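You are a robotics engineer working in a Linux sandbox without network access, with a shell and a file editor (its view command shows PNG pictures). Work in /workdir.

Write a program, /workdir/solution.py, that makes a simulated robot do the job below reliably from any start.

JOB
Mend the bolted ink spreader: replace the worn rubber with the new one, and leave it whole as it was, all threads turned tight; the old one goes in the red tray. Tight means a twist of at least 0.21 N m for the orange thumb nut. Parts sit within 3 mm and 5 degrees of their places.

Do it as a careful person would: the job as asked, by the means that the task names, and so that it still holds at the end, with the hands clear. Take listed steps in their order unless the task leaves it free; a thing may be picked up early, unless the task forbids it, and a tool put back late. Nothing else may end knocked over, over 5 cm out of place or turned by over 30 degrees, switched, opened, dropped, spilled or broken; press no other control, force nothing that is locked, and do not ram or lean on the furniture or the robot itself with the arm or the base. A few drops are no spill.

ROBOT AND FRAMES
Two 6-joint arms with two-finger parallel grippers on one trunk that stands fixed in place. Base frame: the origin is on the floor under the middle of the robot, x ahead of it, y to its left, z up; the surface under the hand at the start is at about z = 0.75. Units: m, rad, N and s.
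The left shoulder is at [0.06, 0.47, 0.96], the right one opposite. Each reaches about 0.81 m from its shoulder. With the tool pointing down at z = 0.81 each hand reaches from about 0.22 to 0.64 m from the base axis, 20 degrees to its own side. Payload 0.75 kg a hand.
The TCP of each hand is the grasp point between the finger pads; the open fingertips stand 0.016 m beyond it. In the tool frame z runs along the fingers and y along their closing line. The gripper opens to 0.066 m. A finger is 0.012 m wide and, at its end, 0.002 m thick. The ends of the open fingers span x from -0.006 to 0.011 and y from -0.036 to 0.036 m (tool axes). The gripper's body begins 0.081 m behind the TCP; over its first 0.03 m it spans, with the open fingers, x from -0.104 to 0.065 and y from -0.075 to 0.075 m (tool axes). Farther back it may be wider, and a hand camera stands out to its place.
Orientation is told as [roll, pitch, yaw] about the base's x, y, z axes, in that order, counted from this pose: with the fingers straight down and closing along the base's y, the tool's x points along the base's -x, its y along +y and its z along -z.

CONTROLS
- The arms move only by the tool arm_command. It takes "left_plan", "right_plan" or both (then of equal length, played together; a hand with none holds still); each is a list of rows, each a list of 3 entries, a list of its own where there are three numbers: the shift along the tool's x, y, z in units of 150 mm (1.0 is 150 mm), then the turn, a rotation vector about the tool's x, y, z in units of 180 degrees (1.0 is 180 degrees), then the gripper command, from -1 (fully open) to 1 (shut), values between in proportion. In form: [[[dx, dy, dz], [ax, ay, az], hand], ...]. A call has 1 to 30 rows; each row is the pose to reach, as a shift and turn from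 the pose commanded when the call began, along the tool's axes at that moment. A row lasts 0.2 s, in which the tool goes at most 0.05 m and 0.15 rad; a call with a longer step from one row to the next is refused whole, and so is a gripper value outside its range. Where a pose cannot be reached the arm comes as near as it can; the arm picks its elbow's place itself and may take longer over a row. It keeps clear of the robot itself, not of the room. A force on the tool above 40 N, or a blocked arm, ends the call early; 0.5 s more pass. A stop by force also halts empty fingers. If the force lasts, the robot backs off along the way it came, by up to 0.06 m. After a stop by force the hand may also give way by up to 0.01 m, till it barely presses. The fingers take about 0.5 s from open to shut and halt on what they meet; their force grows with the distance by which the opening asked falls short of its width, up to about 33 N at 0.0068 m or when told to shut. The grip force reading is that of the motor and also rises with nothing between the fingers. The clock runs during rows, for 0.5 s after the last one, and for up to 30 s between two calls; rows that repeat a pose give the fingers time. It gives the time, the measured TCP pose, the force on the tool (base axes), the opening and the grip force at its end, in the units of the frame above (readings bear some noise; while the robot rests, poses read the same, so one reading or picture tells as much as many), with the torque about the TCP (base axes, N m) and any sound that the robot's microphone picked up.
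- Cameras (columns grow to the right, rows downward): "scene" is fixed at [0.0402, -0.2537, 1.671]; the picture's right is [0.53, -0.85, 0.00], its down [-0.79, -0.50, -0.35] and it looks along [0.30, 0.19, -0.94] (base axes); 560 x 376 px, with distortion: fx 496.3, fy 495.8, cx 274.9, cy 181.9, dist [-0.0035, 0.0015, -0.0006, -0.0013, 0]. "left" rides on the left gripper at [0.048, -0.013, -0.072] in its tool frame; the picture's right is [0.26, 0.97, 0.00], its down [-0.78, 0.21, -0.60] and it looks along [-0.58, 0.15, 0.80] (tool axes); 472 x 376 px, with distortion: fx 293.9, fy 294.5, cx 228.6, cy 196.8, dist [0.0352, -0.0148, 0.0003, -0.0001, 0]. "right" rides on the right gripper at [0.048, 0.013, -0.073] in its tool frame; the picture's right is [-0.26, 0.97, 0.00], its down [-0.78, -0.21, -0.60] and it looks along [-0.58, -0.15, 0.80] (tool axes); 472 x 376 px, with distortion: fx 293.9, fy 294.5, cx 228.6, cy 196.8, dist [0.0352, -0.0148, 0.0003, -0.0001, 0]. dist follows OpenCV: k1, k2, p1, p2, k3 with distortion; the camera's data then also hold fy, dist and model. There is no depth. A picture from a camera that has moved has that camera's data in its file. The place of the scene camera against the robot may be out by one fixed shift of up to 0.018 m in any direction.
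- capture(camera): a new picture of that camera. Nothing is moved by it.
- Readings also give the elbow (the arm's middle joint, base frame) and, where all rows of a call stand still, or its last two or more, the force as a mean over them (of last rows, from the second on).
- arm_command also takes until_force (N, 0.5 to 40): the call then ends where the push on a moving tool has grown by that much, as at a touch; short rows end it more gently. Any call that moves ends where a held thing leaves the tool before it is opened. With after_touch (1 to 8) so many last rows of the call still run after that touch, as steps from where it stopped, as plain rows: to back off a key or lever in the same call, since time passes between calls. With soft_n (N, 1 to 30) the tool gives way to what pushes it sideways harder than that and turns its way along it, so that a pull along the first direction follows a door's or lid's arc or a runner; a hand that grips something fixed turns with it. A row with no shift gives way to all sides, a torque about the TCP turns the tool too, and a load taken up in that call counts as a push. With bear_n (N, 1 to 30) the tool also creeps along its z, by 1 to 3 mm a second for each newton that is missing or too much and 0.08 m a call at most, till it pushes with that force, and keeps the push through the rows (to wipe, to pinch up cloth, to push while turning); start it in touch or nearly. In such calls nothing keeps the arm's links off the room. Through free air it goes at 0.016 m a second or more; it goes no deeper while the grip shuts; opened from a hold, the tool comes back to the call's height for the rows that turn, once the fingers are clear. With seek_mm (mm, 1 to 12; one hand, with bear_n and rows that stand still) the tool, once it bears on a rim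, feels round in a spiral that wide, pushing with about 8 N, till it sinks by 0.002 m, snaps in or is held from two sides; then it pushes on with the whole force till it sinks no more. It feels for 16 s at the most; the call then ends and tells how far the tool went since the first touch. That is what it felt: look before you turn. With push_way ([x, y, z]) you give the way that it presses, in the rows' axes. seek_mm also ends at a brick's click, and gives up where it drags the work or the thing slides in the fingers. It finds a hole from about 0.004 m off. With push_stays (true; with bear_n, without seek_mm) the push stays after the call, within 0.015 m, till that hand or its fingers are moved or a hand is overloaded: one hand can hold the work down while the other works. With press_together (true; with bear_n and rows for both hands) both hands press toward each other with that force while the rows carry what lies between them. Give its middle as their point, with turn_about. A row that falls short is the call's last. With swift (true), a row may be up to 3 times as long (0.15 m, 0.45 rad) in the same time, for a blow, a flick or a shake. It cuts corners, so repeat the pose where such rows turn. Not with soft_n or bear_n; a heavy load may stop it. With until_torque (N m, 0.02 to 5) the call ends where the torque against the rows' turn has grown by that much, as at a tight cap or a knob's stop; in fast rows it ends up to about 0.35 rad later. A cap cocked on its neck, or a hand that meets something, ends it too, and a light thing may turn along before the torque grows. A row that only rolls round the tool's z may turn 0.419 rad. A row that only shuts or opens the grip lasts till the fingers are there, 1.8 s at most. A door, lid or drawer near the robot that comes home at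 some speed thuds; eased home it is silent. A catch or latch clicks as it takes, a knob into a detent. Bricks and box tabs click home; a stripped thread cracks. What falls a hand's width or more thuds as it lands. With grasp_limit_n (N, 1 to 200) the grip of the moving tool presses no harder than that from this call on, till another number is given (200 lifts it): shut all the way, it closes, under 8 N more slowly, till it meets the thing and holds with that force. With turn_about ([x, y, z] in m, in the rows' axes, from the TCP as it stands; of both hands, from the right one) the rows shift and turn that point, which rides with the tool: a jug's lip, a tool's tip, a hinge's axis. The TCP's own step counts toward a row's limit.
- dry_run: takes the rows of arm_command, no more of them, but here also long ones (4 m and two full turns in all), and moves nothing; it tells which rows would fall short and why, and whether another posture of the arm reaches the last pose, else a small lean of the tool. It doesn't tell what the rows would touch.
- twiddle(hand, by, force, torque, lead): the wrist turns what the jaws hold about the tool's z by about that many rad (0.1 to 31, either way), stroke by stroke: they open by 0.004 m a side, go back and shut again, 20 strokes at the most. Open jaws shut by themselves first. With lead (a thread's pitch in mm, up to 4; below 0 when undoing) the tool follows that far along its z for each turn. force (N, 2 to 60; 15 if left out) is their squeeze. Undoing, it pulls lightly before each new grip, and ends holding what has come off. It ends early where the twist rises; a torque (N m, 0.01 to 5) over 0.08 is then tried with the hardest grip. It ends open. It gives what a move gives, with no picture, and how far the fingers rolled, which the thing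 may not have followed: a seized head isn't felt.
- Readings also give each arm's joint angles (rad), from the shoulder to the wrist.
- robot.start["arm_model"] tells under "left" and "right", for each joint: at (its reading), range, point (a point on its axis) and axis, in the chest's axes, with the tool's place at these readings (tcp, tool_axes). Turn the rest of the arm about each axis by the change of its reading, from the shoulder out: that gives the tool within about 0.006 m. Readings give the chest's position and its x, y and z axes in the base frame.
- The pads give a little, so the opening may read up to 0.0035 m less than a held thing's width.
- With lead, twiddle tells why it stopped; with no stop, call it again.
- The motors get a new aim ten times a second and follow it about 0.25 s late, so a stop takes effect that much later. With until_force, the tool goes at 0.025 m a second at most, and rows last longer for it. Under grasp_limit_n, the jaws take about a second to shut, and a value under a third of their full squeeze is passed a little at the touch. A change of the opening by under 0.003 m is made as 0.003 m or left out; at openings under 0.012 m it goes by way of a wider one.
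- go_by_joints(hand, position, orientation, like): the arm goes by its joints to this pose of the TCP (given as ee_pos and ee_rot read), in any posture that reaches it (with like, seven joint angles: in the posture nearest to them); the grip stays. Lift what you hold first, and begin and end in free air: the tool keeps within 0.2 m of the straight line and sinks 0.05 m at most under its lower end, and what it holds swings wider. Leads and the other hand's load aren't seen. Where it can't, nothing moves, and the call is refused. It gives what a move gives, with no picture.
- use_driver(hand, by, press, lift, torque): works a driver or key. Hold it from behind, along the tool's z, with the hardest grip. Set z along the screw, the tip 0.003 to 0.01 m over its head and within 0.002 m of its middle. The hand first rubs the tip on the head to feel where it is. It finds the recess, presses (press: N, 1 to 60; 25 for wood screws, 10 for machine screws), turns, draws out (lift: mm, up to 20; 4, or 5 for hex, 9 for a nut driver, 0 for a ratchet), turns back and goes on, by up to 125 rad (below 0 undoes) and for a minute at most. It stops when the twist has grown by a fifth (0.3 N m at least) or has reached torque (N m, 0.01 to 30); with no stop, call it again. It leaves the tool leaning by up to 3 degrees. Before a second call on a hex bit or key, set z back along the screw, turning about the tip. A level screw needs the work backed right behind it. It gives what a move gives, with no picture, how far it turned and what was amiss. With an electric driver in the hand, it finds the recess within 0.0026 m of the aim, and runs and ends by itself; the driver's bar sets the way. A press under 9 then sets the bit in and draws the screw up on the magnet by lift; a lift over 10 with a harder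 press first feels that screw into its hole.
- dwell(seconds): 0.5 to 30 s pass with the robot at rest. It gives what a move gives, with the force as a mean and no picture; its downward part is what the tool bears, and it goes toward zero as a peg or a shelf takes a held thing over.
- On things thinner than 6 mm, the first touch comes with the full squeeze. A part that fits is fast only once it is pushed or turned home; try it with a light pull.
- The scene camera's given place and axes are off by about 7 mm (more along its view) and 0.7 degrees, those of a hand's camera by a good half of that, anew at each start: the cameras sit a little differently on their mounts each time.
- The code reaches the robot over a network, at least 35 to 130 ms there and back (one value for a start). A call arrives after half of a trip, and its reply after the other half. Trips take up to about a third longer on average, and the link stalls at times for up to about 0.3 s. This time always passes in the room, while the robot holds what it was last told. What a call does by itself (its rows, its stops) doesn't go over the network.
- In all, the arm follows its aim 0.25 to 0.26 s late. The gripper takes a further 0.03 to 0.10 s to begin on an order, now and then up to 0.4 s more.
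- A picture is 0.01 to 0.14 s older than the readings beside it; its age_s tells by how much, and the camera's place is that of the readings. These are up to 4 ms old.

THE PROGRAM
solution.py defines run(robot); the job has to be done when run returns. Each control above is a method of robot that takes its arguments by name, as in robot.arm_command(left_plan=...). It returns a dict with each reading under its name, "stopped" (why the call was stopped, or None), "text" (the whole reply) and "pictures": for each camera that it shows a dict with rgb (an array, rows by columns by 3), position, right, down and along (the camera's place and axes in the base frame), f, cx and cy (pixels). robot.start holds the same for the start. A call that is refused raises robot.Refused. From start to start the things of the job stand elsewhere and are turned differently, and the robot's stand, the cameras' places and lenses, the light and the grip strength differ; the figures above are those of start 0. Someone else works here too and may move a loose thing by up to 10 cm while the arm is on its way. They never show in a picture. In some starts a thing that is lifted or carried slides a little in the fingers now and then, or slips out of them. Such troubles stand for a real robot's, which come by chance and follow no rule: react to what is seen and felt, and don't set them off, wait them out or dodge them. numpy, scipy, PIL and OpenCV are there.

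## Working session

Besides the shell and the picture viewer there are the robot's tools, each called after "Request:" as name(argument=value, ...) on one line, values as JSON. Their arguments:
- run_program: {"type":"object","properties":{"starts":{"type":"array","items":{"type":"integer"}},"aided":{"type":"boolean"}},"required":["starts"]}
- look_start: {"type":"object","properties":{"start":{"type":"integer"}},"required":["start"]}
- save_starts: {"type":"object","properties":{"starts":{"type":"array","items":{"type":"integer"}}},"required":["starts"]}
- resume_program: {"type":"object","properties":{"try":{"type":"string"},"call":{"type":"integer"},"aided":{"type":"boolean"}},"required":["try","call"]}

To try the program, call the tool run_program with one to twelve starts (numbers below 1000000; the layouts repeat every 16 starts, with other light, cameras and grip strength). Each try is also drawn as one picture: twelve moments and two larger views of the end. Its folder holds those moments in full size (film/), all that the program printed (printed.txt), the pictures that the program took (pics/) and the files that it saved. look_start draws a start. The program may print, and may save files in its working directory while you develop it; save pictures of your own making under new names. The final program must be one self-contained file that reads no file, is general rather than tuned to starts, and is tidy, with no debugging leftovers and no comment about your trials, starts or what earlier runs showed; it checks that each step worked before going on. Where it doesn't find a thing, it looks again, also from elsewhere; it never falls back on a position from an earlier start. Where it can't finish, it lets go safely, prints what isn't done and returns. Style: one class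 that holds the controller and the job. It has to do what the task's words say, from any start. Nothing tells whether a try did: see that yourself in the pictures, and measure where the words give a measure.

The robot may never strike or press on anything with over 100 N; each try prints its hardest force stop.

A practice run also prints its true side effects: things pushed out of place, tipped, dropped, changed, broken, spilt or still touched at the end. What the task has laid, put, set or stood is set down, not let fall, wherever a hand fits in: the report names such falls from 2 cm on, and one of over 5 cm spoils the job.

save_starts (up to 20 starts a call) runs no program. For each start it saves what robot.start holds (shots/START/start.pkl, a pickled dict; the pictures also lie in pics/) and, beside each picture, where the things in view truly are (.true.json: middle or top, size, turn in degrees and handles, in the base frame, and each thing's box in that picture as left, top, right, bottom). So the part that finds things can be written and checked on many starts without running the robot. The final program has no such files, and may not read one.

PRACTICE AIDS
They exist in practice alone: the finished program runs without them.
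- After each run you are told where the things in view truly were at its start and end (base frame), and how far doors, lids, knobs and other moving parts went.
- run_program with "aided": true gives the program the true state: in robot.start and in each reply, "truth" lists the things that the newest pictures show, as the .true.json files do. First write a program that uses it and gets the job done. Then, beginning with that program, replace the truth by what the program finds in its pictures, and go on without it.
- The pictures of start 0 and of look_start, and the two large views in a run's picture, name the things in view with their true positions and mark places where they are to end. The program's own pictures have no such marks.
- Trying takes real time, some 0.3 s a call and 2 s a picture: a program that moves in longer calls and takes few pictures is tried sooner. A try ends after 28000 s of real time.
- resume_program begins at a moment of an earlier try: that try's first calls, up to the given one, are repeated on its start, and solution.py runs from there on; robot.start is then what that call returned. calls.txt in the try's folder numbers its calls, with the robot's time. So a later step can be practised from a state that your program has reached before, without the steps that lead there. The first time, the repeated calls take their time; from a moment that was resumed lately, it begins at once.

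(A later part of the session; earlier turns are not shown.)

Request:
run_program(starts=[120,121,122,123,124,125,126,127,128,129,130,131])

```text
start 120: the program ran to its end; ended at 571 s after 326 calls; force stops 0; side effects: none; picture: runs/033_start120/film.png
truly, at the start (base frame, m): new rubber middle [0.323, 0.341, 0.771], turned 98.0 degrees; clamp bar middle [0.405, 0.04, 0.789], turned -90.0 degrees; orange thumb nut middle [0.405, 0.04, 0.802], turned -90.0 degrees; worn rubber middle [0.394, 0.04, 0.779], turned -90.0 degrees; red tray top [0.37, -0.206, 0.754], turned -83.0 degrees; red tray middle [0.37, -0.206, 0.764], turned -83.0 degrees; spreader handle middle [0.436, 0.04, 0.783], turned -90.0 degrees; spreader jig middle [0.425, 0.04, 0.762], turned -90.0 degrees; spares board middle [0.405, 0.306, 0.758], turned -91.0 degrees; spreader leaflet middle [0.635, 0.01, 0.883], turned -90.0 degrees; rubber band middle [0.459, -0.381, 0.751], turned -90.0 degrees; cloth scrap middle [0.526, 0.458, 0.751], its own corners [[0.499, 0.504, 0.751], [0.504, 0.441, 0.751], [0.543, 0.414, 0.751], [0.563, 0.474, 0.751]], 100% lying open; foam offcut middle [0.635, 0.294, 0.752], its own corners [[0.558, 0.375, 0.752], [0.545, 0.232, 0.752], [0.709, 0.237, 0.752], [0.726, 0.334, 0.752]], 100% lying open; flowered cloth middle [0.643, 0.362, 0.753], its own corners [[0.535, 0.475, 0.753], [0.525, 0.272, 0.751], [0.739, 0.33, 0.756], [0.715, 0.422, 0.752]], 100% lying open
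truly, at the end (base frame, m): new rubber middle [0.394, 0.041, 0.779], turned -91.0 degrees; clamp bar middle [0.405, 0.042, 0.789], turned -91.0 degrees; orange thumb nut middle [0.405, 0.041, 0.802], turned -144.0 degrees; worn rubber middle [0.37, -0.207, 0.758], turned -173.0 degrees; red tray top [0.371, -0.205, 0.754], turned -83.0 degrees; cardboard sheet middle [0.375, -0.54, 0.752], turned -90.0 degrees; masking tape wad middle [0.432, -0.515, 0.758], turned -115.0 degrees; spares board middle [0.405, 0.306, 0.758], turned -91.0 degrees; rubber band middle [0.459, -0.381, 0.751], turned -90.0 degrees; bottle cap middle [0.554, -0.553, 0.89], turned -162.0 degrees; rubber band middle [0.48, -0.455, 0.754], turned -90.0 degrees; rubber band middle [0.482, -0.451, 0.752], turned -90.0 degrees; rubber band middle [0.489, -0.45, 0.755], turned -90.0 degrees; rubber band middle [0.488, -0.449, 0.751], turned -90.0 degrees; cardboard disc middle [0.483, -0.51, 0.751], turned -90.0 degrees; jar lid middle [0.564, -0.426, 0.813], turned -90.0 degrees
The spreader is mended and the worn rubber lies in the red tray.

start 121: the program ran to its end; ended at 624 s after 332 calls; force stops 0; side effects: none; picture: runs/033_start121/film.png
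truly, at the start (base frame, m): new rubber middle [0.424, 0.117, 0.77], turned -163.0 degrees; clamp bar middle [0.405, -0.11, 0.789], turned -90.0 degrees; orange thumb nut middle [0.405, -0.11, 0.802], turned -90.0 degrees; worn rubber middle [0.394, -0.11, 0.779], turned -90.0 degrees; red tray top [0.376, -0.343, 0.754], turned -102.0 degrees; spares board middle [0.375, 0.127, 0.758], turned -91.0 degrees; spreader handle middle [0.436, -0.11, 0.783], turned -90.0 degrees; spreader jig middle [0.425, -0.11, 0.762], turned -90.0 degrees; red tray middle [0.376, -0.343, 0.764], turned -102.0 degrees; spreader leaflet middle [0.627, -0.145, 0.883], turned -89.0 degrees; rubber band middle [0.459, -0.531, 0.751], turned -90.0 degrees; cord offcut middle [0.511, -0.532, 0.752]; jar lid middle [0.564, -0.576, 0.813], turned -90.0 degrees; foam offcut middle [0.635, 0.144, 0.752], its own corners [[0.558, 0.225, 0.752], [0.545, 0.082, 0.752], [0.709, 0.087, 0.752], [0.726, 0.184, 0.752]], 100% lying open; flowered cloth middle [0.643, 0.212, 0.753], its own corners [[0.535, 0.325, 0.753], [0.525, 0.122, 0.751], [0.739, 0.18, 0.756], [0.715, 0.272, 0.752]], 100% lying open; pigment jar middle [0.564, -0.576, 0.784], turned -90.0 degrees
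truly, at the end (base frame, m): new rubber middle [0.395, -0.109, 0.779], turned -91.0 degrees; clamp bar middle [0.405, -0.11, 0.789], turned -91.0 degrees; worn rubber middle [0.377, -0.341, 0.758], turned -12.0 degrees; red tray top [0.376, -0.343, 0.754], turned -102.0 degrees; red tray middle [0.376, -0.343, 0.764], turned -102.0 degrees; rubber band middle [0.459, -0.531, 0.751], turned -90.0 degrees; cord offcut middle [0.511, -0.532, 0.752]; rubber band middle [0.48, -0.605, 0.754], turned -90.0 degrees; rubber band middle [0.482, -0.601, 0.752], turned -90.0 degrees; rubber band middle [0.489, -0.6, 0.755], turned -90.0 degrees; rubber band middle [0.488, -0.599, 0.751], turned -90.0 degrees; jar lid middle [0.564, -0.576, 0.813], turned -90.0 degrees; masking tape wad middle [0.432, -0.665, 0.758], turned -115.0 degrees; cardboard sheet middle [0.375, -0.69, 0.752], turned -90.0 degrees; pigment jar middle [0.564, -0.576, 0.784], turned -90.0 degrees; cardboard disc middle [0.483, -0.66, 0.751], turned -90.0 degrees
Mishap: the right arm was stopped: stopped in row 12 (right hand): the held thing left the tool; the commanded pose is now the measured one
The spreader is mended and the worn rubber lies in the red tray.

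start 122: the program ran to its end; ended at 643 s after 343 calls; force stops 0; side effects: none; picture: runs/033_start122/film.png
truly, at the start (base frame, m): new rubber middle [0.483, 0.18, 0.771], turned 169.0 degrees; clamp bar middle [0.455, -0.16, 0.789], turned -90.0 degrees; orange thumb nut middle [0.455, -0.16, 0.802], turned -90.0 degrees; worn rubber middle [0.444, -0.16, 0.779], turned -90.0 degrees; red tray top [0.435, -0.389, 0.754], turned -89.0 degrees; spares board middle [0.457, 0.102, 0.758], turned -91.0 degrees; spreader handle middle [0.486, -0.16, 0.783], turned -90.0 degrees; spreader jig middle [0.475, -0.16, 0.762], turned -90.0 degrees; red tray middle [0.435, -0.389, 0.764], turned -89.0 degrees; spreader leaflet middle [0.685, -0.19, 0.883], turned -90.0 degrees; foam offcut middle [0.685, 0.094, 0.752], its own corners [[0.608, 0.175, 0.752], [0.595, 0.032, 0.752], [0.759, 0.037, 0.752], [0.776, 0.134, 0.752]], 100% lying open; cloth scrap middle [0.576, 0.258, 0.751], its own corners [[0.549, 0.304, 0.751], [0.554, 0.241, 0.751], [0.593, 0.214, 0.751], [0.613, 0.274, 0.751]], 100% lying open; flowered cloth middle [0.693, 0.161, 0.753], its own corners [[0.585, 0.275, 0.753], [0.575, 0.072, 0.751], [0.789, 0.13, 0.756], [0.765, 0.222, 0.752]], 100% lying open
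truly, at the end (base frame, m): new rubber middle [0.444, -0.16, 0.779], turned -91.0 degrees; clamp bar middle [0.454, -0.161, 0.789], turned -91.0 degrees; orange thumb nut middle [0.455, -0.16, 0.802], turned -80.0 degrees; worn rubber middle [0.435, -0.388, 0.758], turned -179.0 degrees; red tray top [0.436, -0.389, 0.754], turned -89.0 degrees; red tray middle [0.436, -0.389, 0.764], turned -89.0 degrees; rubber band middle [0.508, -0.581, 0.751], turned -90.0 degrees; cord offcut middle [0.561, -0.582, 0.752]; rubber band middle [0.53, -0.655, 0.754], turned -90.0 degrees; rubber band middle [0.532, -0.651, 0.752], turned -90.0 degrees; rubber band middle [0.539, -0.65, 0.755], turned -90.0 degrees; rubber band middle [0.538, -0.649, 0.751], turned -90.0 degrees; jar lid middle [0.614, -0.626, 0.813], turned -90.0 degrees; masking tape wad middle [0.482, -0.715, 0.758], turned -115.0 degrees; cardboard sheet middle [0.425, -0.74, 0.752], turned -90.0 degrees; spreader handle middle [0.486, -0.16, 0.783], turned -91.0 degrees
Mishap: the right arm was stopped: stopped in row 4 (right hand): the held thing left the tool; the commanded pose is now the measured one
Mishap: the thumb nut is not where it was
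The spreader is mended and the worn rubber lies in the red tray.

start 123: the program ran to its end; ended at 635 s after 339 calls; force stops 0; side effects: none; picture: runs/033_start123/film.png
truly, at the start (base frame, m): new rubber middle [0.5, 0.145, 0.77], turned 110.0 degrees; clamp bar middle [0.455, -0.06, 0.789], turned -90.0 degrees; orange thumb nut middle [0.455, -0.06, 0.802], turned -90.0 degrees; worn rubber middle [0.444, -0.06, 0.779], turned -90.0 degrees; red tray top [0.461, -0.309, 0.754], turned -92.0 degrees; spares board middle [0.44, 0.198, 0.758], turned -99.0 degrees; spreader handle middle [0.486, -0.06, 0.783], turned -90.0 degrees; spreader jig middle [0.475, -0.06, 0.762], turned -90.0 degrees; red tray middle [0.461, -0.309, 0.764], turned -92.0 degrees; spreader leaflet middle [0.685, -0.09, 0.883], turned -90.0 degrees; foam offcut middle [0.685, 0.194, 0.752], its own corners [[0.608, 0.275, 0.752], [0.595, 0.132, 0.752], [0.759, 0.137, 0.752], [0.776, 0.234, 0.752]], 100% lying open; cloth scrap middle [0.576, 0.358, 0.751], its own corners [[0.549, 0.404, 0.751], [0.554, 0.341, 0.751], [0.593, 0.314, 0.751], [0.613, 0.374, 0.751]], 100% lying open
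truly, at the end (base frame, m): new rubber middle [0.445, -0.059, 0.779], turned -91.0 degrees; clamp bar middle [0.456, -0.06, 0.789], turned -91.0 degrees; orange thumb nut middle [0.455, -0.059, 0.802], turned 53.0 degrees; worn rubber middle [0.461, -0.306, 0.758], turned -2.0 degrees; red tray top [0.462, -0.309, 0.754], turned -92.0 degrees; red tray middle [0.462, -0.309, 0.764], turned -92.0 degrees; rubber band middle [0.508, -0.481, 0.751], turned -90.0 degrees; cardboard sheet middle [0.425, -0.64, 0.752], turned -90.0 degrees; masking tape wad middle [0.482, -0.615, 0.758], turned -115.0 degrees; rubber band middle [0.53, -0.555, 0.754], turned -90.0 degrees; rubber band middle [0.532, -0.551, 0.752], turned -90.0 degrees; rubber band middle [0.539, -0.55, 0.755], turned -90.0 degrees; rubber band middle [0.538, -0.549, 0.751], turned -90.0 degrees; cord offcut middle [0.561, -0.482, 0.752]; spares board middle [0.44, 0.198, 0.758], turned -99.0 degrees; cardboard disc middle [0.533, -0.61, 0.751], turned -90.0 degrees
Mishap: the thumb nut does not get down to its place on the spreader
The spreader is mended and the worn rubber lies in the red tray.

start 124: the program ran to its end; ended at 658 s after 337 calls; force stops 0; side effects: none; picture: runs/033_start124/film.png
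truly, at the start (base frame, m): new rubber middle [0.334, 0.3, 0.769], turned -63.0 degrees; clamp bar middle [0.355, -0.06, 0.789], turned -90.0 degrees; orange thumb nut middle [0.355, -0.06, 0.802], turned -90.0 degrees; worn rubber middle [0.344, -0.06, 0.779], turned -90.0 degrees; spares board middle [0.356, 0.199, 0.758], turned -94.0 degrees; spreader handle middle [0.386, -0.06, 0.783], turned -90.0 degrees; red tray middle [0.315, -0.275, 0.764], turned -88.0 degrees; spreader jig middle [0.375, -0.06, 0.762], turned -90.0 degrees; spreader leaflet middle [0.585, -0.09, 0.883], turned -90.0 degrees; foam offcut middle [0.585, 0.194, 0.752], its own corners [[0.508, 0.275, 0.752], [0.495, 0.132, 0.752], [0.659, 0.137, 0.752], [0.676, 0.234, 0.752]], 100% lying open; flowered cloth middle [0.593, 0.262, 0.753], its own corners [[0.485, 0.375, 0.753], [0.475, 0.172, 0.751], [0.689, 0.23, 0.756], [0.665, 0.322, 0.752]], 100% lying open; cloth scrap middle [0.476, 0.358, 0.751], its own corners [[0.449, 0.404, 0.751], [0.454, 0.341, 0.751], [0.493, 0.314, 0.751], [0.513, 0.374, 0.751]], 100% lying open; rubber band middle [0.408, -0.481, 0.751], turned -90.0 degrees; cord offcut middle [0.461, -0.482, 0.752]; jar lid middle [0.514, -0.526, 0.813], turned -90.0 degrees; lead connector middle [0.688, -0.339, 0.755], turned 95.0 degrees
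truly, at the end (base frame, m): new rubber middle [0.344, -0.061, 0.779], turned -91.0 degrees; clamp bar middle [0.356, -0.06, 0.789], turned -90.0 degrees; orange thumb nut middle [0.355, -0.06, 0.802], turned -100.0 degrees; worn rubber middle [0.316, -0.276, 0.758], turned -178.0 degrees; red tray top [0.315, -0.275, 0.754], turned -88.0 degrees; rubber band middle [0.408, -0.481, 0.751], turned -90.0 degrees; red tray middle [0.315, -0.275, 0.764], turned -88.0 degrees; cord offcut middle [0.461, -0.482, 0.752]; jar lid middle [0.514, -0.526, 0.813], turned -90.0 degrees; rubber band middle [0.43, -0.555, 0.754], turned -90.0 degrees; rubber band middle [0.432, -0.551, 0.752], turned -90.0 degrees; rubber band middle [0.439, -0.55, 0.755], turned -90.0 degrees; rubber band middle [0.438, -0.549, 0.751], turned -90.0 degrees; masking tape wad middle [0.382, -0.615, 0.758], turned -115.0 degrees; cloth scrap middle [0.476, 0.358, 0.751], its own corners [[0.449, 0.404, 0.751], [0.454, 0.341, 0.751], [0.493, 0.314, 0.751], [0.513, 0.374, 0.751]], 100% lying open; pigment jar middle [0.514, -0.526, 0.784], turned -90.0 degrees
Mishap: the thumb nut is not between the fingers
The spreader is mended and the worn rubber lies in the red tray.

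start 125: the program ran to its end; ended at 592 s after 311 calls; force stops 0; side effects: none; picture: runs/033_start125/film.png
truly, at the start (base frame, m): new rubber middle [0.388, 0.134, 0.763], turned -21.0 degrees; clamp bar middle [0.405, -0.16, 0.789], turned -90.0 degrees; orange thumb nut middle [0.405, -0.16, 0.802], turned -90.0 degrees; worn rubber middle [0.394, -0.16, 0.779], turned -90.0 degrees; red tray top [0.372, -0.39, 0.754], turned -87.0 degrees; spares board middle [0.39, 0.103, 0.758], turned -94.0 degrees; spreader handle middle [0.436, -0.16, 0.783], turned -90.0 degrees; spreader jig middle [0.425, -0.16, 0.762], turned -90.0 degrees; cloth scrap middle [0.526, 0.258, 0.751], its own corners [[0.499, 0.304, 0.751], [0.504, 0.241, 0.751], [0.543, 0.214, 0.751], [0.563, 0.274, 0.751]], 100% lying open; foam offcut middle [0.635, 0.094, 0.752], its own corners [[0.558, 0.175, 0.752], [0.545, 0.032, 0.752], [0.709, 0.037, 0.752], [0.726, 0.134, 0.752]], 100% lying open; red tray middle [0.372, -0.39, 0.764], turned -87.0 degrees; flowered cloth middle [0.643, 0.161, 0.753], its own corners [[0.535, 0.275, 0.753], [0.525, 0.072, 0.751], [0.739, 0.13, 0.756], [0.715, 0.222, 0.752]], 100% lying open; spreader leaflet middle [0.618, -0.211, 0.883], turned -90.0 degrees
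truly, at the end (base frame, m): new rubber middle [0.395, -0.16, 0.779], turned -91.0 degrees; clamp bar middle [0.406, -0.16, 0.789], turned -91.0 degrees; orange thumb nut middle [0.405, -0.16, 0.802], turned -100.0 degrees; worn rubber middle [0.37, -0.39, 0.758], turned -177.0 degrees; red tray top [0.373, -0.39, 0.754], turned -87.0 degrees; red tray middle [0.373, -0.39, 0.764], turned -87.0 degrees; rubber band middle [0.458, -0.581, 0.751], turned -90.0 degrees; cord offcut middle [0.511, -0.582, 0.752]; jar lid middle [0.564, -0.626, 0.813], turned -90.0 degrees; rubber band middle [0.48, -0.655, 0.754], turned -90.0 degrees; rubber band middle [0.482, -0.651, 0.752], turned -90.0 degrees; rubber band middle [0.489, -0.65, 0.755], turned -90.0 degrees; rubber band middle [0.488, -0.649, 0.751], turned -90.0 degrees; spreader handle middle [0.436, -0.16, 0.783], turned -91.0 degrees; spreader jig middle [0.425, -0.16, 0.762], turned -90.0 degrees; cloth scrap middle [0.526, 0.258, 0.751], its own corners [[0.499, 0.304, 0.751], [0.504, 0.241, 0.751], [0.543, 0.214, 0.751], [0.563, 0.274, 0.751]], 100% lying open
The spreader is mended and the worn rubber lies in the red tray.

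start 126: the program ran to its end; ended at 546 s after 294 calls; force stops 0; side effects: none; picture: runs/033_start126/film.png
truly, at the start (base frame, m): new rubber middle [0.294, 0.218, 0.765], turned -118.0 degrees; clamp bar middle [0.355, -0.16, 0.789], turned -90.0 degrees; orange thumb nut middle [0.355, -0.16, 0.802], turned -90.0 degrees; worn rubber middle [0.344, -0.16, 0.779], turned -90.0 degrees; red tray top [0.337, -0.359, 0.754], turned -92.0 degrees; spares board middle [0.349, 0.087, 0.758], turned -93.0 degrees; red tray middle [0.337, -0.359, 0.764], turned -92.0 degrees; spreader handle middle [0.386, -0.16, 0.783], turned -90.0 degrees; spreader jig middle [0.375, -0.16, 0.762], turned -90.0 degrees; spreader leaflet middle [0.57, -0.189, 0.883], turned -89.0 degrees; rubber band middle [0.409, -0.581, 0.751], turned -90.0 degrees; cord offcut middle [0.461, -0.582, 0.752]; foam offcut middle [0.585, 0.094, 0.752], its own corners [[0.508, 0.175, 0.752], [0.495, 0.032, 0.752], [0.659, 0.037, 0.752], [0.676, 0.134, 0.752]], 100% lying open; flowered cloth middle [0.593, 0.162, 0.753], its own corners [[0.485, 0.275, 0.753], [0.475, 0.072, 0.751], [0.689, 0.13, 0.756], [0.665, 0.222, 0.752]], 100% lying open; cloth scrap middle [0.476, 0.258, 0.751], its own corners [[0.449, 0.304, 0.751], [0.454, 0.241, 0.751], [0.493, 0.214, 0.751], [0.513, 0.274, 0.751]], 100% lying open; pigment jar middle [0.514, -0.626, 0.784], turned -90.0 degrees
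truly, at the end (base frame, m): new rubber middle [0.345, -0.159, 0.779], turned -91.0 degrees; clamp bar middle [0.355, -0.159, 0.789], turned -90.0 degrees; orange thumb nut middle [0.355, -0.16, 0.802], turned -79.0 degrees; worn rubber middle [0.337, -0.358, 0.758], turned -2.0 degrees; red tray top [0.337, -0.359, 0.754], turned -92.0 degrees; red tray middle [0.337, -0.359, 0.764], turned -92.0 degrees; rubber band middle [0.409, -0.581, 0.751], turned -90.0 degrees; cord offcut middle [0.461, -0.582, 0.752]; jar lid middle [0.514, -0.626, 0.813], turned -90.0 degrees; rubber band middle [0.43, -0.655, 0.754], turned -90.0 degrees; rubber band middle [0.439, -0.65, 0.755], turned -90.0 degrees; rubber band middle [0.432, -0.651, 0.752], turned -90.0 degrees; rubber band middle [0.438, -0.649, 0.751], turned -90.0 degrees; cloth scrap middle [0.476, 0.258, 0.751], its own corners [[0.449, 0.304, 0.751], [0.454, 0.241, 0.751], [0.493, 0.214, 0.751], [0.513, 0.274, 0.751]], 100% lying open; pigment jar middle [0.514, -0.626, 0.784], turned -90.0 degrees; masking tape wad middle [0.382, -0.715, 0.758], turned -115.0 degrees
The spreader is mended and the worn rubber lies in the red tray.

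start 127: the program ran to its end; ended at 659 s after 365 calls; force stops 0; side effects: none; picture: runs/033_start127/film.png
truly, at the start (base frame, m): new rubber middle [0.391, 0.273, 0.771], turned -111.0 degrees; clamp bar middle [0.405, -0.01, 0.789], turned -90.0 degrees; orange thumb nut middle [0.405, -0.01, 0.802], turned -90.0 degrees; worn rubber middle [0.394, -0.01, 0.779], turned -90.0 degrees; red tray top [0.389, -0.212, 0.754], turned -89.0 degrees; red tray middle [0.389, -0.212, 0.764], turned -89.0 degrees; spreader handle middle [0.436, -0.01, 0.783], turned -90.0 degrees; spreader jig middle [0.425, -0.01, 0.762], turned -90.0 degrees; spreader leaflet middle [0.635, -0.04, 0.883], turned -90.0 degrees; spares board middle [0.41, 0.25, 0.758], turned -92.0 degrees; rubber band middle [0.458, -0.431, 0.751], turned -90.0 degrees; cord offcut middle [0.511, -0.432, 0.752]
truly, at the end (base frame, m): new rubber middle [0.394, -0.01, 0.779], turned -91.0 degrees; clamp bar middle [0.406, -0.011, 0.789], turned -91.0 degrees; orange thumb nut middle [0.405, -0.01, 0.802], turned -95.0 degrees; worn rubber middle [0.39, -0.209, 0.758], turned 1.0 degrees; red tray top [0.389, -0.212, 0.754], turned -89.0 degrees; rubber band middle [0.458, -0.431, 0.751], turned -90.0 degrees; cardboard sheet middle [0.375, -0.59, 0.752], turned -90.0 degrees; masking tape wad middle [0.432, -0.565, 0.758], turned -115.0 degrees; rubber band middle [0.48, -0.505, 0.754], turned -90.0 degrees; rubber band middle [0.482, -0.501, 0.752], turned -90.0 degrees; rubber band middle [0.489, -0.5, 0.755], turned -90.0 degrees; rubber band middle [0.488, -0.499, 0.751], turned -90.0 degrees; cord offcut middle [0.511, -0.432, 0.752]; spares board middle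 [0.41, 0.25, 0.758], turned -92.0 degrees; jar lid middle [0.564, -0.476, 0.813], turned -90.0 degrees; bottle cap middle [0.554, -0.603, 0.89], turned -162.0 degrees
Mishap: the thumb nut does not get down to its place on the spreader
The spreader is mended and the worn rubber lies in the red tray.

start 128: the program ran to its end; ended at 621 s after 330 calls; force stops 0; side effects: none; picture: runs/033_start128/film.png
truly, at the start (base frame, m): new rubber middle [0.386, 0.071, 0.768], turned 19.0 degrees; clamp bar middle [0.405, -0.11, 0.789], turned -90.0 degrees; orange thumb nut middle [0.405, -0.11, 0.802], turned -90.0 degrees; worn rubber middle [0.394, -0.11, 0.779], turned -90.0 degrees; red tray top [0.395, -0.35, 0.754], turned -100.0 degrees; spares board middle [0.387, 0.143, 0.758], turned -95.0 degrees; spreader handle middle [0.436, -0.11, 0.783], turned -90.0 degrees; spreader jig middle [0.425, -0.11, 0.762], turned -90.0 degrees; spreader leaflet middle [0.612, -0.134, 0.883], turned -90.0 degrees; red tray middle [0.395, -0.35, 0.764], turned -100.0 degrees; foam offcut middle [0.635, 0.144, 0.752], its own corners [[0.558, 0.225, 0.752], [0.545, 0.082, 0.752], [0.709, 0.087, 0.752], [0.726, 0.184, 0.752]], 100% lying open; flowered cloth middle [0.643, 0.212, 0.753], its own corners [[0.535, 0.325, 0.753], [0.525, 0.122, 0.751], [0.739, 0.18, 0.756], [0.715, 0.272, 0.752]], 100% lying open; cloth scrap middle [0.526, 0.308, 0.751], its own corners [[0.499, 0.354, 0.751], [0.504, 0.291, 0.751], [0.543, 0.264, 0.751], [0.563, 0.324, 0.751]], 100% lying open; rubber band middle [0.459, -0.531, 0.751], turned -90.0 degrees; cord offcut middle [0.511, -0.532, 0.752]; jar lid middle [0.564, -0.576, 0.813], turned -90.0 degrees
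truly, at the end (base frame, m): new rubber middle [0.395, -0.11, 0.779], turned -91.0 degrees; clamp bar middle [0.405, -0.11, 0.789], turned -91.0 degrees; orange thumb nut middle [0.405, -0.11, 0.802], turned -84.0 degrees; worn rubber middle [0.394, -0.351, 0.758], turned -10.0 degrees; red tray top [0.395, -0.35, 0.754], turned -100.0 degrees; red tray middle [0.395, -0.35, 0.764], turned -100.0 degrees; rubber band middle [0.459, -0.531, 0.751], turned -90.0 degrees; cord offcut middle [0.511, -0.532, 0.752]; rubber band middle [0.48, -0.605, 0.754], turned -90.0 degrees; rubber band middle [0.482, -0.601, 0.752], turned -90.0 degrees; rubber band middle [0.489, -0.6, 0.755], turned -90.0 degrees; rubber band middle [0.488, -0.599, 0.751], turned -90.0 degrees; masking tape wad middle [0.432, -0.665, 0.758], turned -115.0 degrees; cloth scrap middle [0.526, 0.308, 0.751], its own corners [[0.499, 0.354, 0.751], [0.504, 0.291, 0.751], [0.543, 0.264, 0.751], [0.563, 0.324, 0.751]], 100% lying open; cardboard sheet middle [0.375, -0.69, 0.752], turned -90.0 degrees; pigment jar middle [0.564, -0.576, 0.784], turned -90.0 degrees
Mishap: the fingers do not get down beside the new rubber
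The spreader is mended and the worn rubber lies in the red tray.

start 129: the program ran to its end; ended at 641 s after 335 calls; force stops 0; side effects: none; picture: runs/033_start129/film.png
truly, at the start (base frame, m): new rubber middle [0.403, 0.328, 0.768], turned -170.0 degrees; clamp bar middle [0.405, 0.04, 0.789], turned -90.0 degrees; orange thumb nut middle [0.405, 0.04, 0.802], turned -90.0 degrees; worn rubber middle [0.394, 0.04, 0.779], turned -90.0 degrees; red tray top [0.385, -0.17, 0.754], turned -94.0 degrees; red tray middle [0.385, -0.17, 0.764], turned -94.0 degrees; spreader handle middle [0.436, 0.04, 0.783], turned -90.0 degrees; spreader jig middle [0.425, 0.04, 0.762], turned -90.0 degrees; spreader leaflet middle [0.617, 0.011, 0.883], turned -91.0 degrees; spares board middle [0.379, 0.325, 0.758], turned -90.0 degrees; rubber band middle [0.458, -0.381, 0.751], turned -90.0 degrees; cord offcut middle [0.511, -0.382, 0.752]; jar lid middle [0.564, -0.426, 0.813], turned -90.0 degrees
truly, at the end (base frame, m): new rubber middle [0.395, 0.04, 0.779], turned -91.0 degrees; clamp bar middle [0.405, 0.04, 0.789], turned -91.0 degrees; orange thumb nut middle [0.405, 0.04, 0.802], turned -132.0 degrees; worn rubber middle [0.383, -0.165, 0.758], turned -4.0 degrees; red tray top [0.387, -0.163, 0.754], turned -94.0 degrees; spares board middle [0.379, 0.324, 0.758], turned -90.0 degrees; cardboard sheet middle [0.375, -0.54, 0.752], turned -90.0 degrees; masking tape wad middle [0.432, -0.515, 0.758], turned -115.0 degrees; rubber band middle [0.458, -0.381, 0.751], turned -90.0 degrees; bottle cap middle [0.554, -0.553, 0.89], turned -162.0 degrees; rubber band middle [0.48, -0.455, 0.754], turned -90.0 degrees; rubber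 band middle [0.482, -0.451, 0.752], turned -90.0 degrees; rubber band middle [0.489, -0.45, 0.755], turned -90.0 degrees; rubber band middle [0.488, -0.449, 0.751], turned -90.0 degrees; cardboard disc middle [0.483, -0.51, 0.751], turned -90.0 degrees; jar lid middle [0.564, -0.426, 0.813], turned -90.0 degrees
Mishap: the new rubber has moved
Mishap: the left arm was stopped: stopped in row 20 (left hand): the held thing left the tool; the commanded pose is now the measured one
The spreader is mended and the worn rubber lies in the red tray.

start 130: the program ran to its end; ended at 638 s after 325 calls; force stops 0; side effects: none; picture: runs/033_start130/film.png
truly, at the start (base frame, m): new rubber middle [0.263, 0.303, 0.77], turned 101.0 degrees; clamp bar middle [0.355, -0.01, 0.789], turned -90.0 degrees; orange thumb nut middle [0.355, -0.01, 0.802], turned -90.0 degrees; worn rubber middle [0.344, -0.01, 0.779], turned -90.0 degrees; red tray top [0.352, -0.236, 0.754], turned -86.0 degrees; spreader handle middle [0.386, -0.01, 0.783], turned -90.0 degrees; spreader jig middle [0.375, -0.01, 0.762], turned -90.0 degrees; spares board middle [0.346, 0.233, 0.758], turned -91.0 degrees; spreader leaflet middle [0.566, -0.042, 0.883], turned -91.0 degrees; red tray middle [0.352, -0.236, 0.764], turned -86.0 degrees; foam offcut middle [0.585, 0.244, 0.752], its own corners [[0.508, 0.325, 0.752], [0.495, 0.182, 0.752], [0.659, 0.187, 0.752], [0.676, 0.284, 0.752]], 100% lying open; flowered cloth middle [0.593, 0.312, 0.753], its own corners [[0.485, 0.425, 0.753], [0.475, 0.222, 0.751], [0.689, 0.28, 0.756], [0.665, 0.372, 0.752]], 100% lying open; cloth scrap middle [0.476, 0.408, 0.751], its own corners [[0.449, 0.454, 0.751], [0.454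, 0.391, 0.751], [0.493, 0.364, 0.751], [0.513, 0.424, 0.751]], 100% lying open
truly, at the end (base frame, m): new rubber middle [0.344, -0.009, 0.779], turned -91.0 degrees; clamp bar middle [0.355, -0.009, 0.789], turned -91.0 degrees; orange thumb nut middle [0.355, -0.01, 0.802], turned -130.0 degrees; worn rubber middle [0.353, -0.234, 0.758], turned -176.0 degrees; red tray top [0.352, -0.236, 0.754], turned -86.0 degrees; rubber band middle [0.408, -0.431, 0.751], turned -90.0 degrees; bottle cap middle [0.504, -0.603, 0.89], turned -162.0 degrees; jar lid middle [0.514, -0.476, 0.813], turned -90.0 degrees; rubber band middle [0.43, -0.505, 0.754], turned -90.0 degrees; masking tape wad middle [0.382, -0.565, 0.758], turned -115.0 degrees; rubber band middle [0.432, -0.501, 0.752], turned -90.0 degrees; rubber band middle [0.439, -0.5, 0.755], turned -90.0 degrees; rubber band middle [0.438, -0.499, 0.751], turned -90.0 degrees; cardboard sheet middle [0.325, -0.59, 0.752], turned -90.0 degrees; cord offcut middle [0.461, -0.432, 0.752]; cardboard disc middle [0.433, -0.56, 0.751], turned -90.0 degrees
The spreader is mended and the worn rubber lies in the red tray.

start 131: the program ran to its end; ended at 546 s after 307 calls; force stops 0; side effects: none; picture: runs/033_start131/film.png
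truly, at the start (base frame, m): new rubber middle [0.293, 0.338, 0.769], turned -47.0 degrees; clamp bar middle [0.355, 0.04, 0.789], turned -90.0 degrees; orange thumb nut middle [0.355, 0.04, 0.802], turned -90.0 degrees; worn rubber middle [0.344, 0.04, 0.779], turned -90.0 degrees; red tray top [0.35, -0.154, 0.754], turned -82.0 degrees; red tray middle [0.35, -0.154, 0.764], turned -82.0 degrees; spreader handle middle [0.386, 0.04, 0.783], turned -90.0 degrees; spreader jig middle [0.375, 0.04, 0.762], turned -90.0 degrees; spreader leaflet middle [0.585, 0.01, 0.883], turned -90.0 degrees; spares board middle [0.366, 0.281, 0.758], turned -91.0 degrees; foam offcut middle [0.585, 0.294, 0.752], its own corners [[0.508, 0.375, 0.752], [0.495, 0.232, 0.752], [0.659, 0.237, 0.752], [0.676, 0.334, 0.752]], 100% lying open; flowered cloth middle [0.593, 0.362, 0.753], its own corners [[0.485, 0.475, 0.753], [0.475, 0.272, 0.751], [0.689, 0.33, 0.756], [0.665, 0.422, 0.752]], 100% lying open; rubber band middle [0.409, -0.381, 0.751], turned -90.0 degrees; cloth scrap middle [0.476, 0.458, 0.751], its own corners [[0.449, 0.504, 0.751], [0.454, 0.441, 0.751], [0.493, 0.414, 0.751], [0.513, 0.474, 0.751]], 100% lying open; cord offcut middle [0.461, -0.382, 0.752]
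truly, at the end (base frame, m): new rubber middle [0.345, 0.04, 0.779], turned -90.0 degrees; clamp bar middle [0.356, 0.04, 0.789], turned -91.0 degrees; orange thumb nut middle [0.355, 0.04, 0.802], turned -128.0 degrees; worn rubber middle [0.351, -0.151, 0.758], turned -172.0 degrees; red tray top [0.351, -0.154, 0.754], turned -82.0 degrees; bottle cap middle [0.504, -0.553, 0.89], turned -162.0 degrees; masking tape wad middle [0.382, -0.515, 0.758], turned -115.0 degrees; cardboard sheet middle [0.325, -0.54, 0.752], turned -90.0 degrees; rubber band middle [0.409, -0.381, 0.751], turned -90.0 degrees; rubber band middle [0.43, -0.455, 0.754], turned -90.0 degrees; rubber band middle [0.432, -0.451, 0.752], turned -90.0 degrees; rubber band middle [0.439, -0.45, 0.755], turned -90.0 degrees; rubber band middle [0.438, -0.449, 0.751], turned -90.0 degrees; jar lid middle [0.514, -0.426, 0.813], turned -90.0 degrees; cardboard disc middle [0.433, -0.51, 0.751], turned -90.0 degrees; spares board middle [0.366, 0.281, 0.758], turned -91.0 degrees
Mishap: the thumb nut is not between the fingers
The spreader is mended and the worn rubber lies in the red tray.
```

View /workdir/runs/033_start121/film.png

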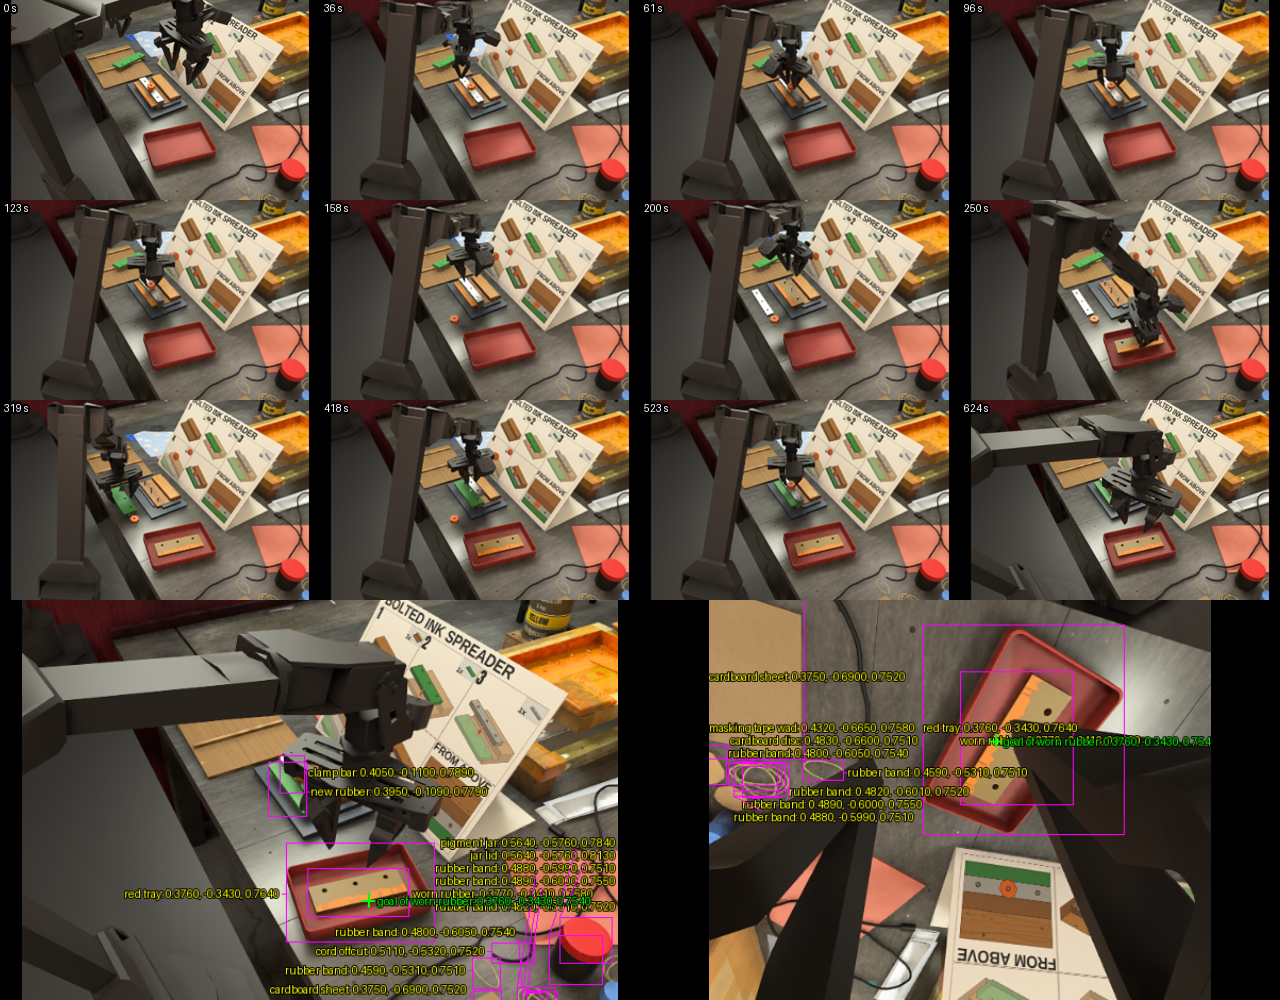

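```bash
cd /workdir; ls runs/033_start121; ls runs/033_start121/pics | tail -6; tail -30 runs/033_start121/calls.txt | cut -c1-220
```

```text
calls.txt
film
film.png
pics
printed.txt
solution.py
354_right.json
354_right.png
373_right.json
373_right.png
375_right.json
375_right.png
303 578.7 s arm_command
304 582.1 s arm_command
305 584.0 s arm_command
306 592.4 s arm_command
307 593.8 s arm_command
308 595.3 s arm_command
309 596.7 s arm_command
310 596.7 s capture
311 598.0 s arm_command
312 599.6 s arm_command
313 601.5 s arm_command
314 602.9 s arm_command
315 604.2 s arm_command
316 605.0 s arm_command
317 605.7 s arm_command
318 606.6 s arm_command
319 607.3 s arm_command
320 608.1 s arm_command
321 608.8 s arm_command
322 609.6 s arm_command
323 610.3 s arm_command
324 611.1 s arm_command
325 612.4 s arm_command
326 614.0 s arm_command
327 615.3 s arm_command
328 615.4 s capture
329 617.5 s arm_command
330 617.5 s capture
331 618.9 s arm_command
332 624.3 s arm_command
```

```bash
cd /workdir; mkdir -p v; python3 - <<'E'
import glob, cv2, numpy as np
ims=[]
for s in range(120,132):
    f=sorted(glob.glob(f'runs/033_start{s}/pics/*.png'))[-1]
    im=cv2.imread(f); im=cv2.resize(im,(400,318)); cv2.putText(im,str(s),(5,20),0,0.7,(0,255,255),2); ims.append(im)
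cv2.imwrite('v/end033.png',np.vstack([np.hstack(ims[i:i+4]) for i in (0,4,8)]))
E
```

```text
(no output)
```

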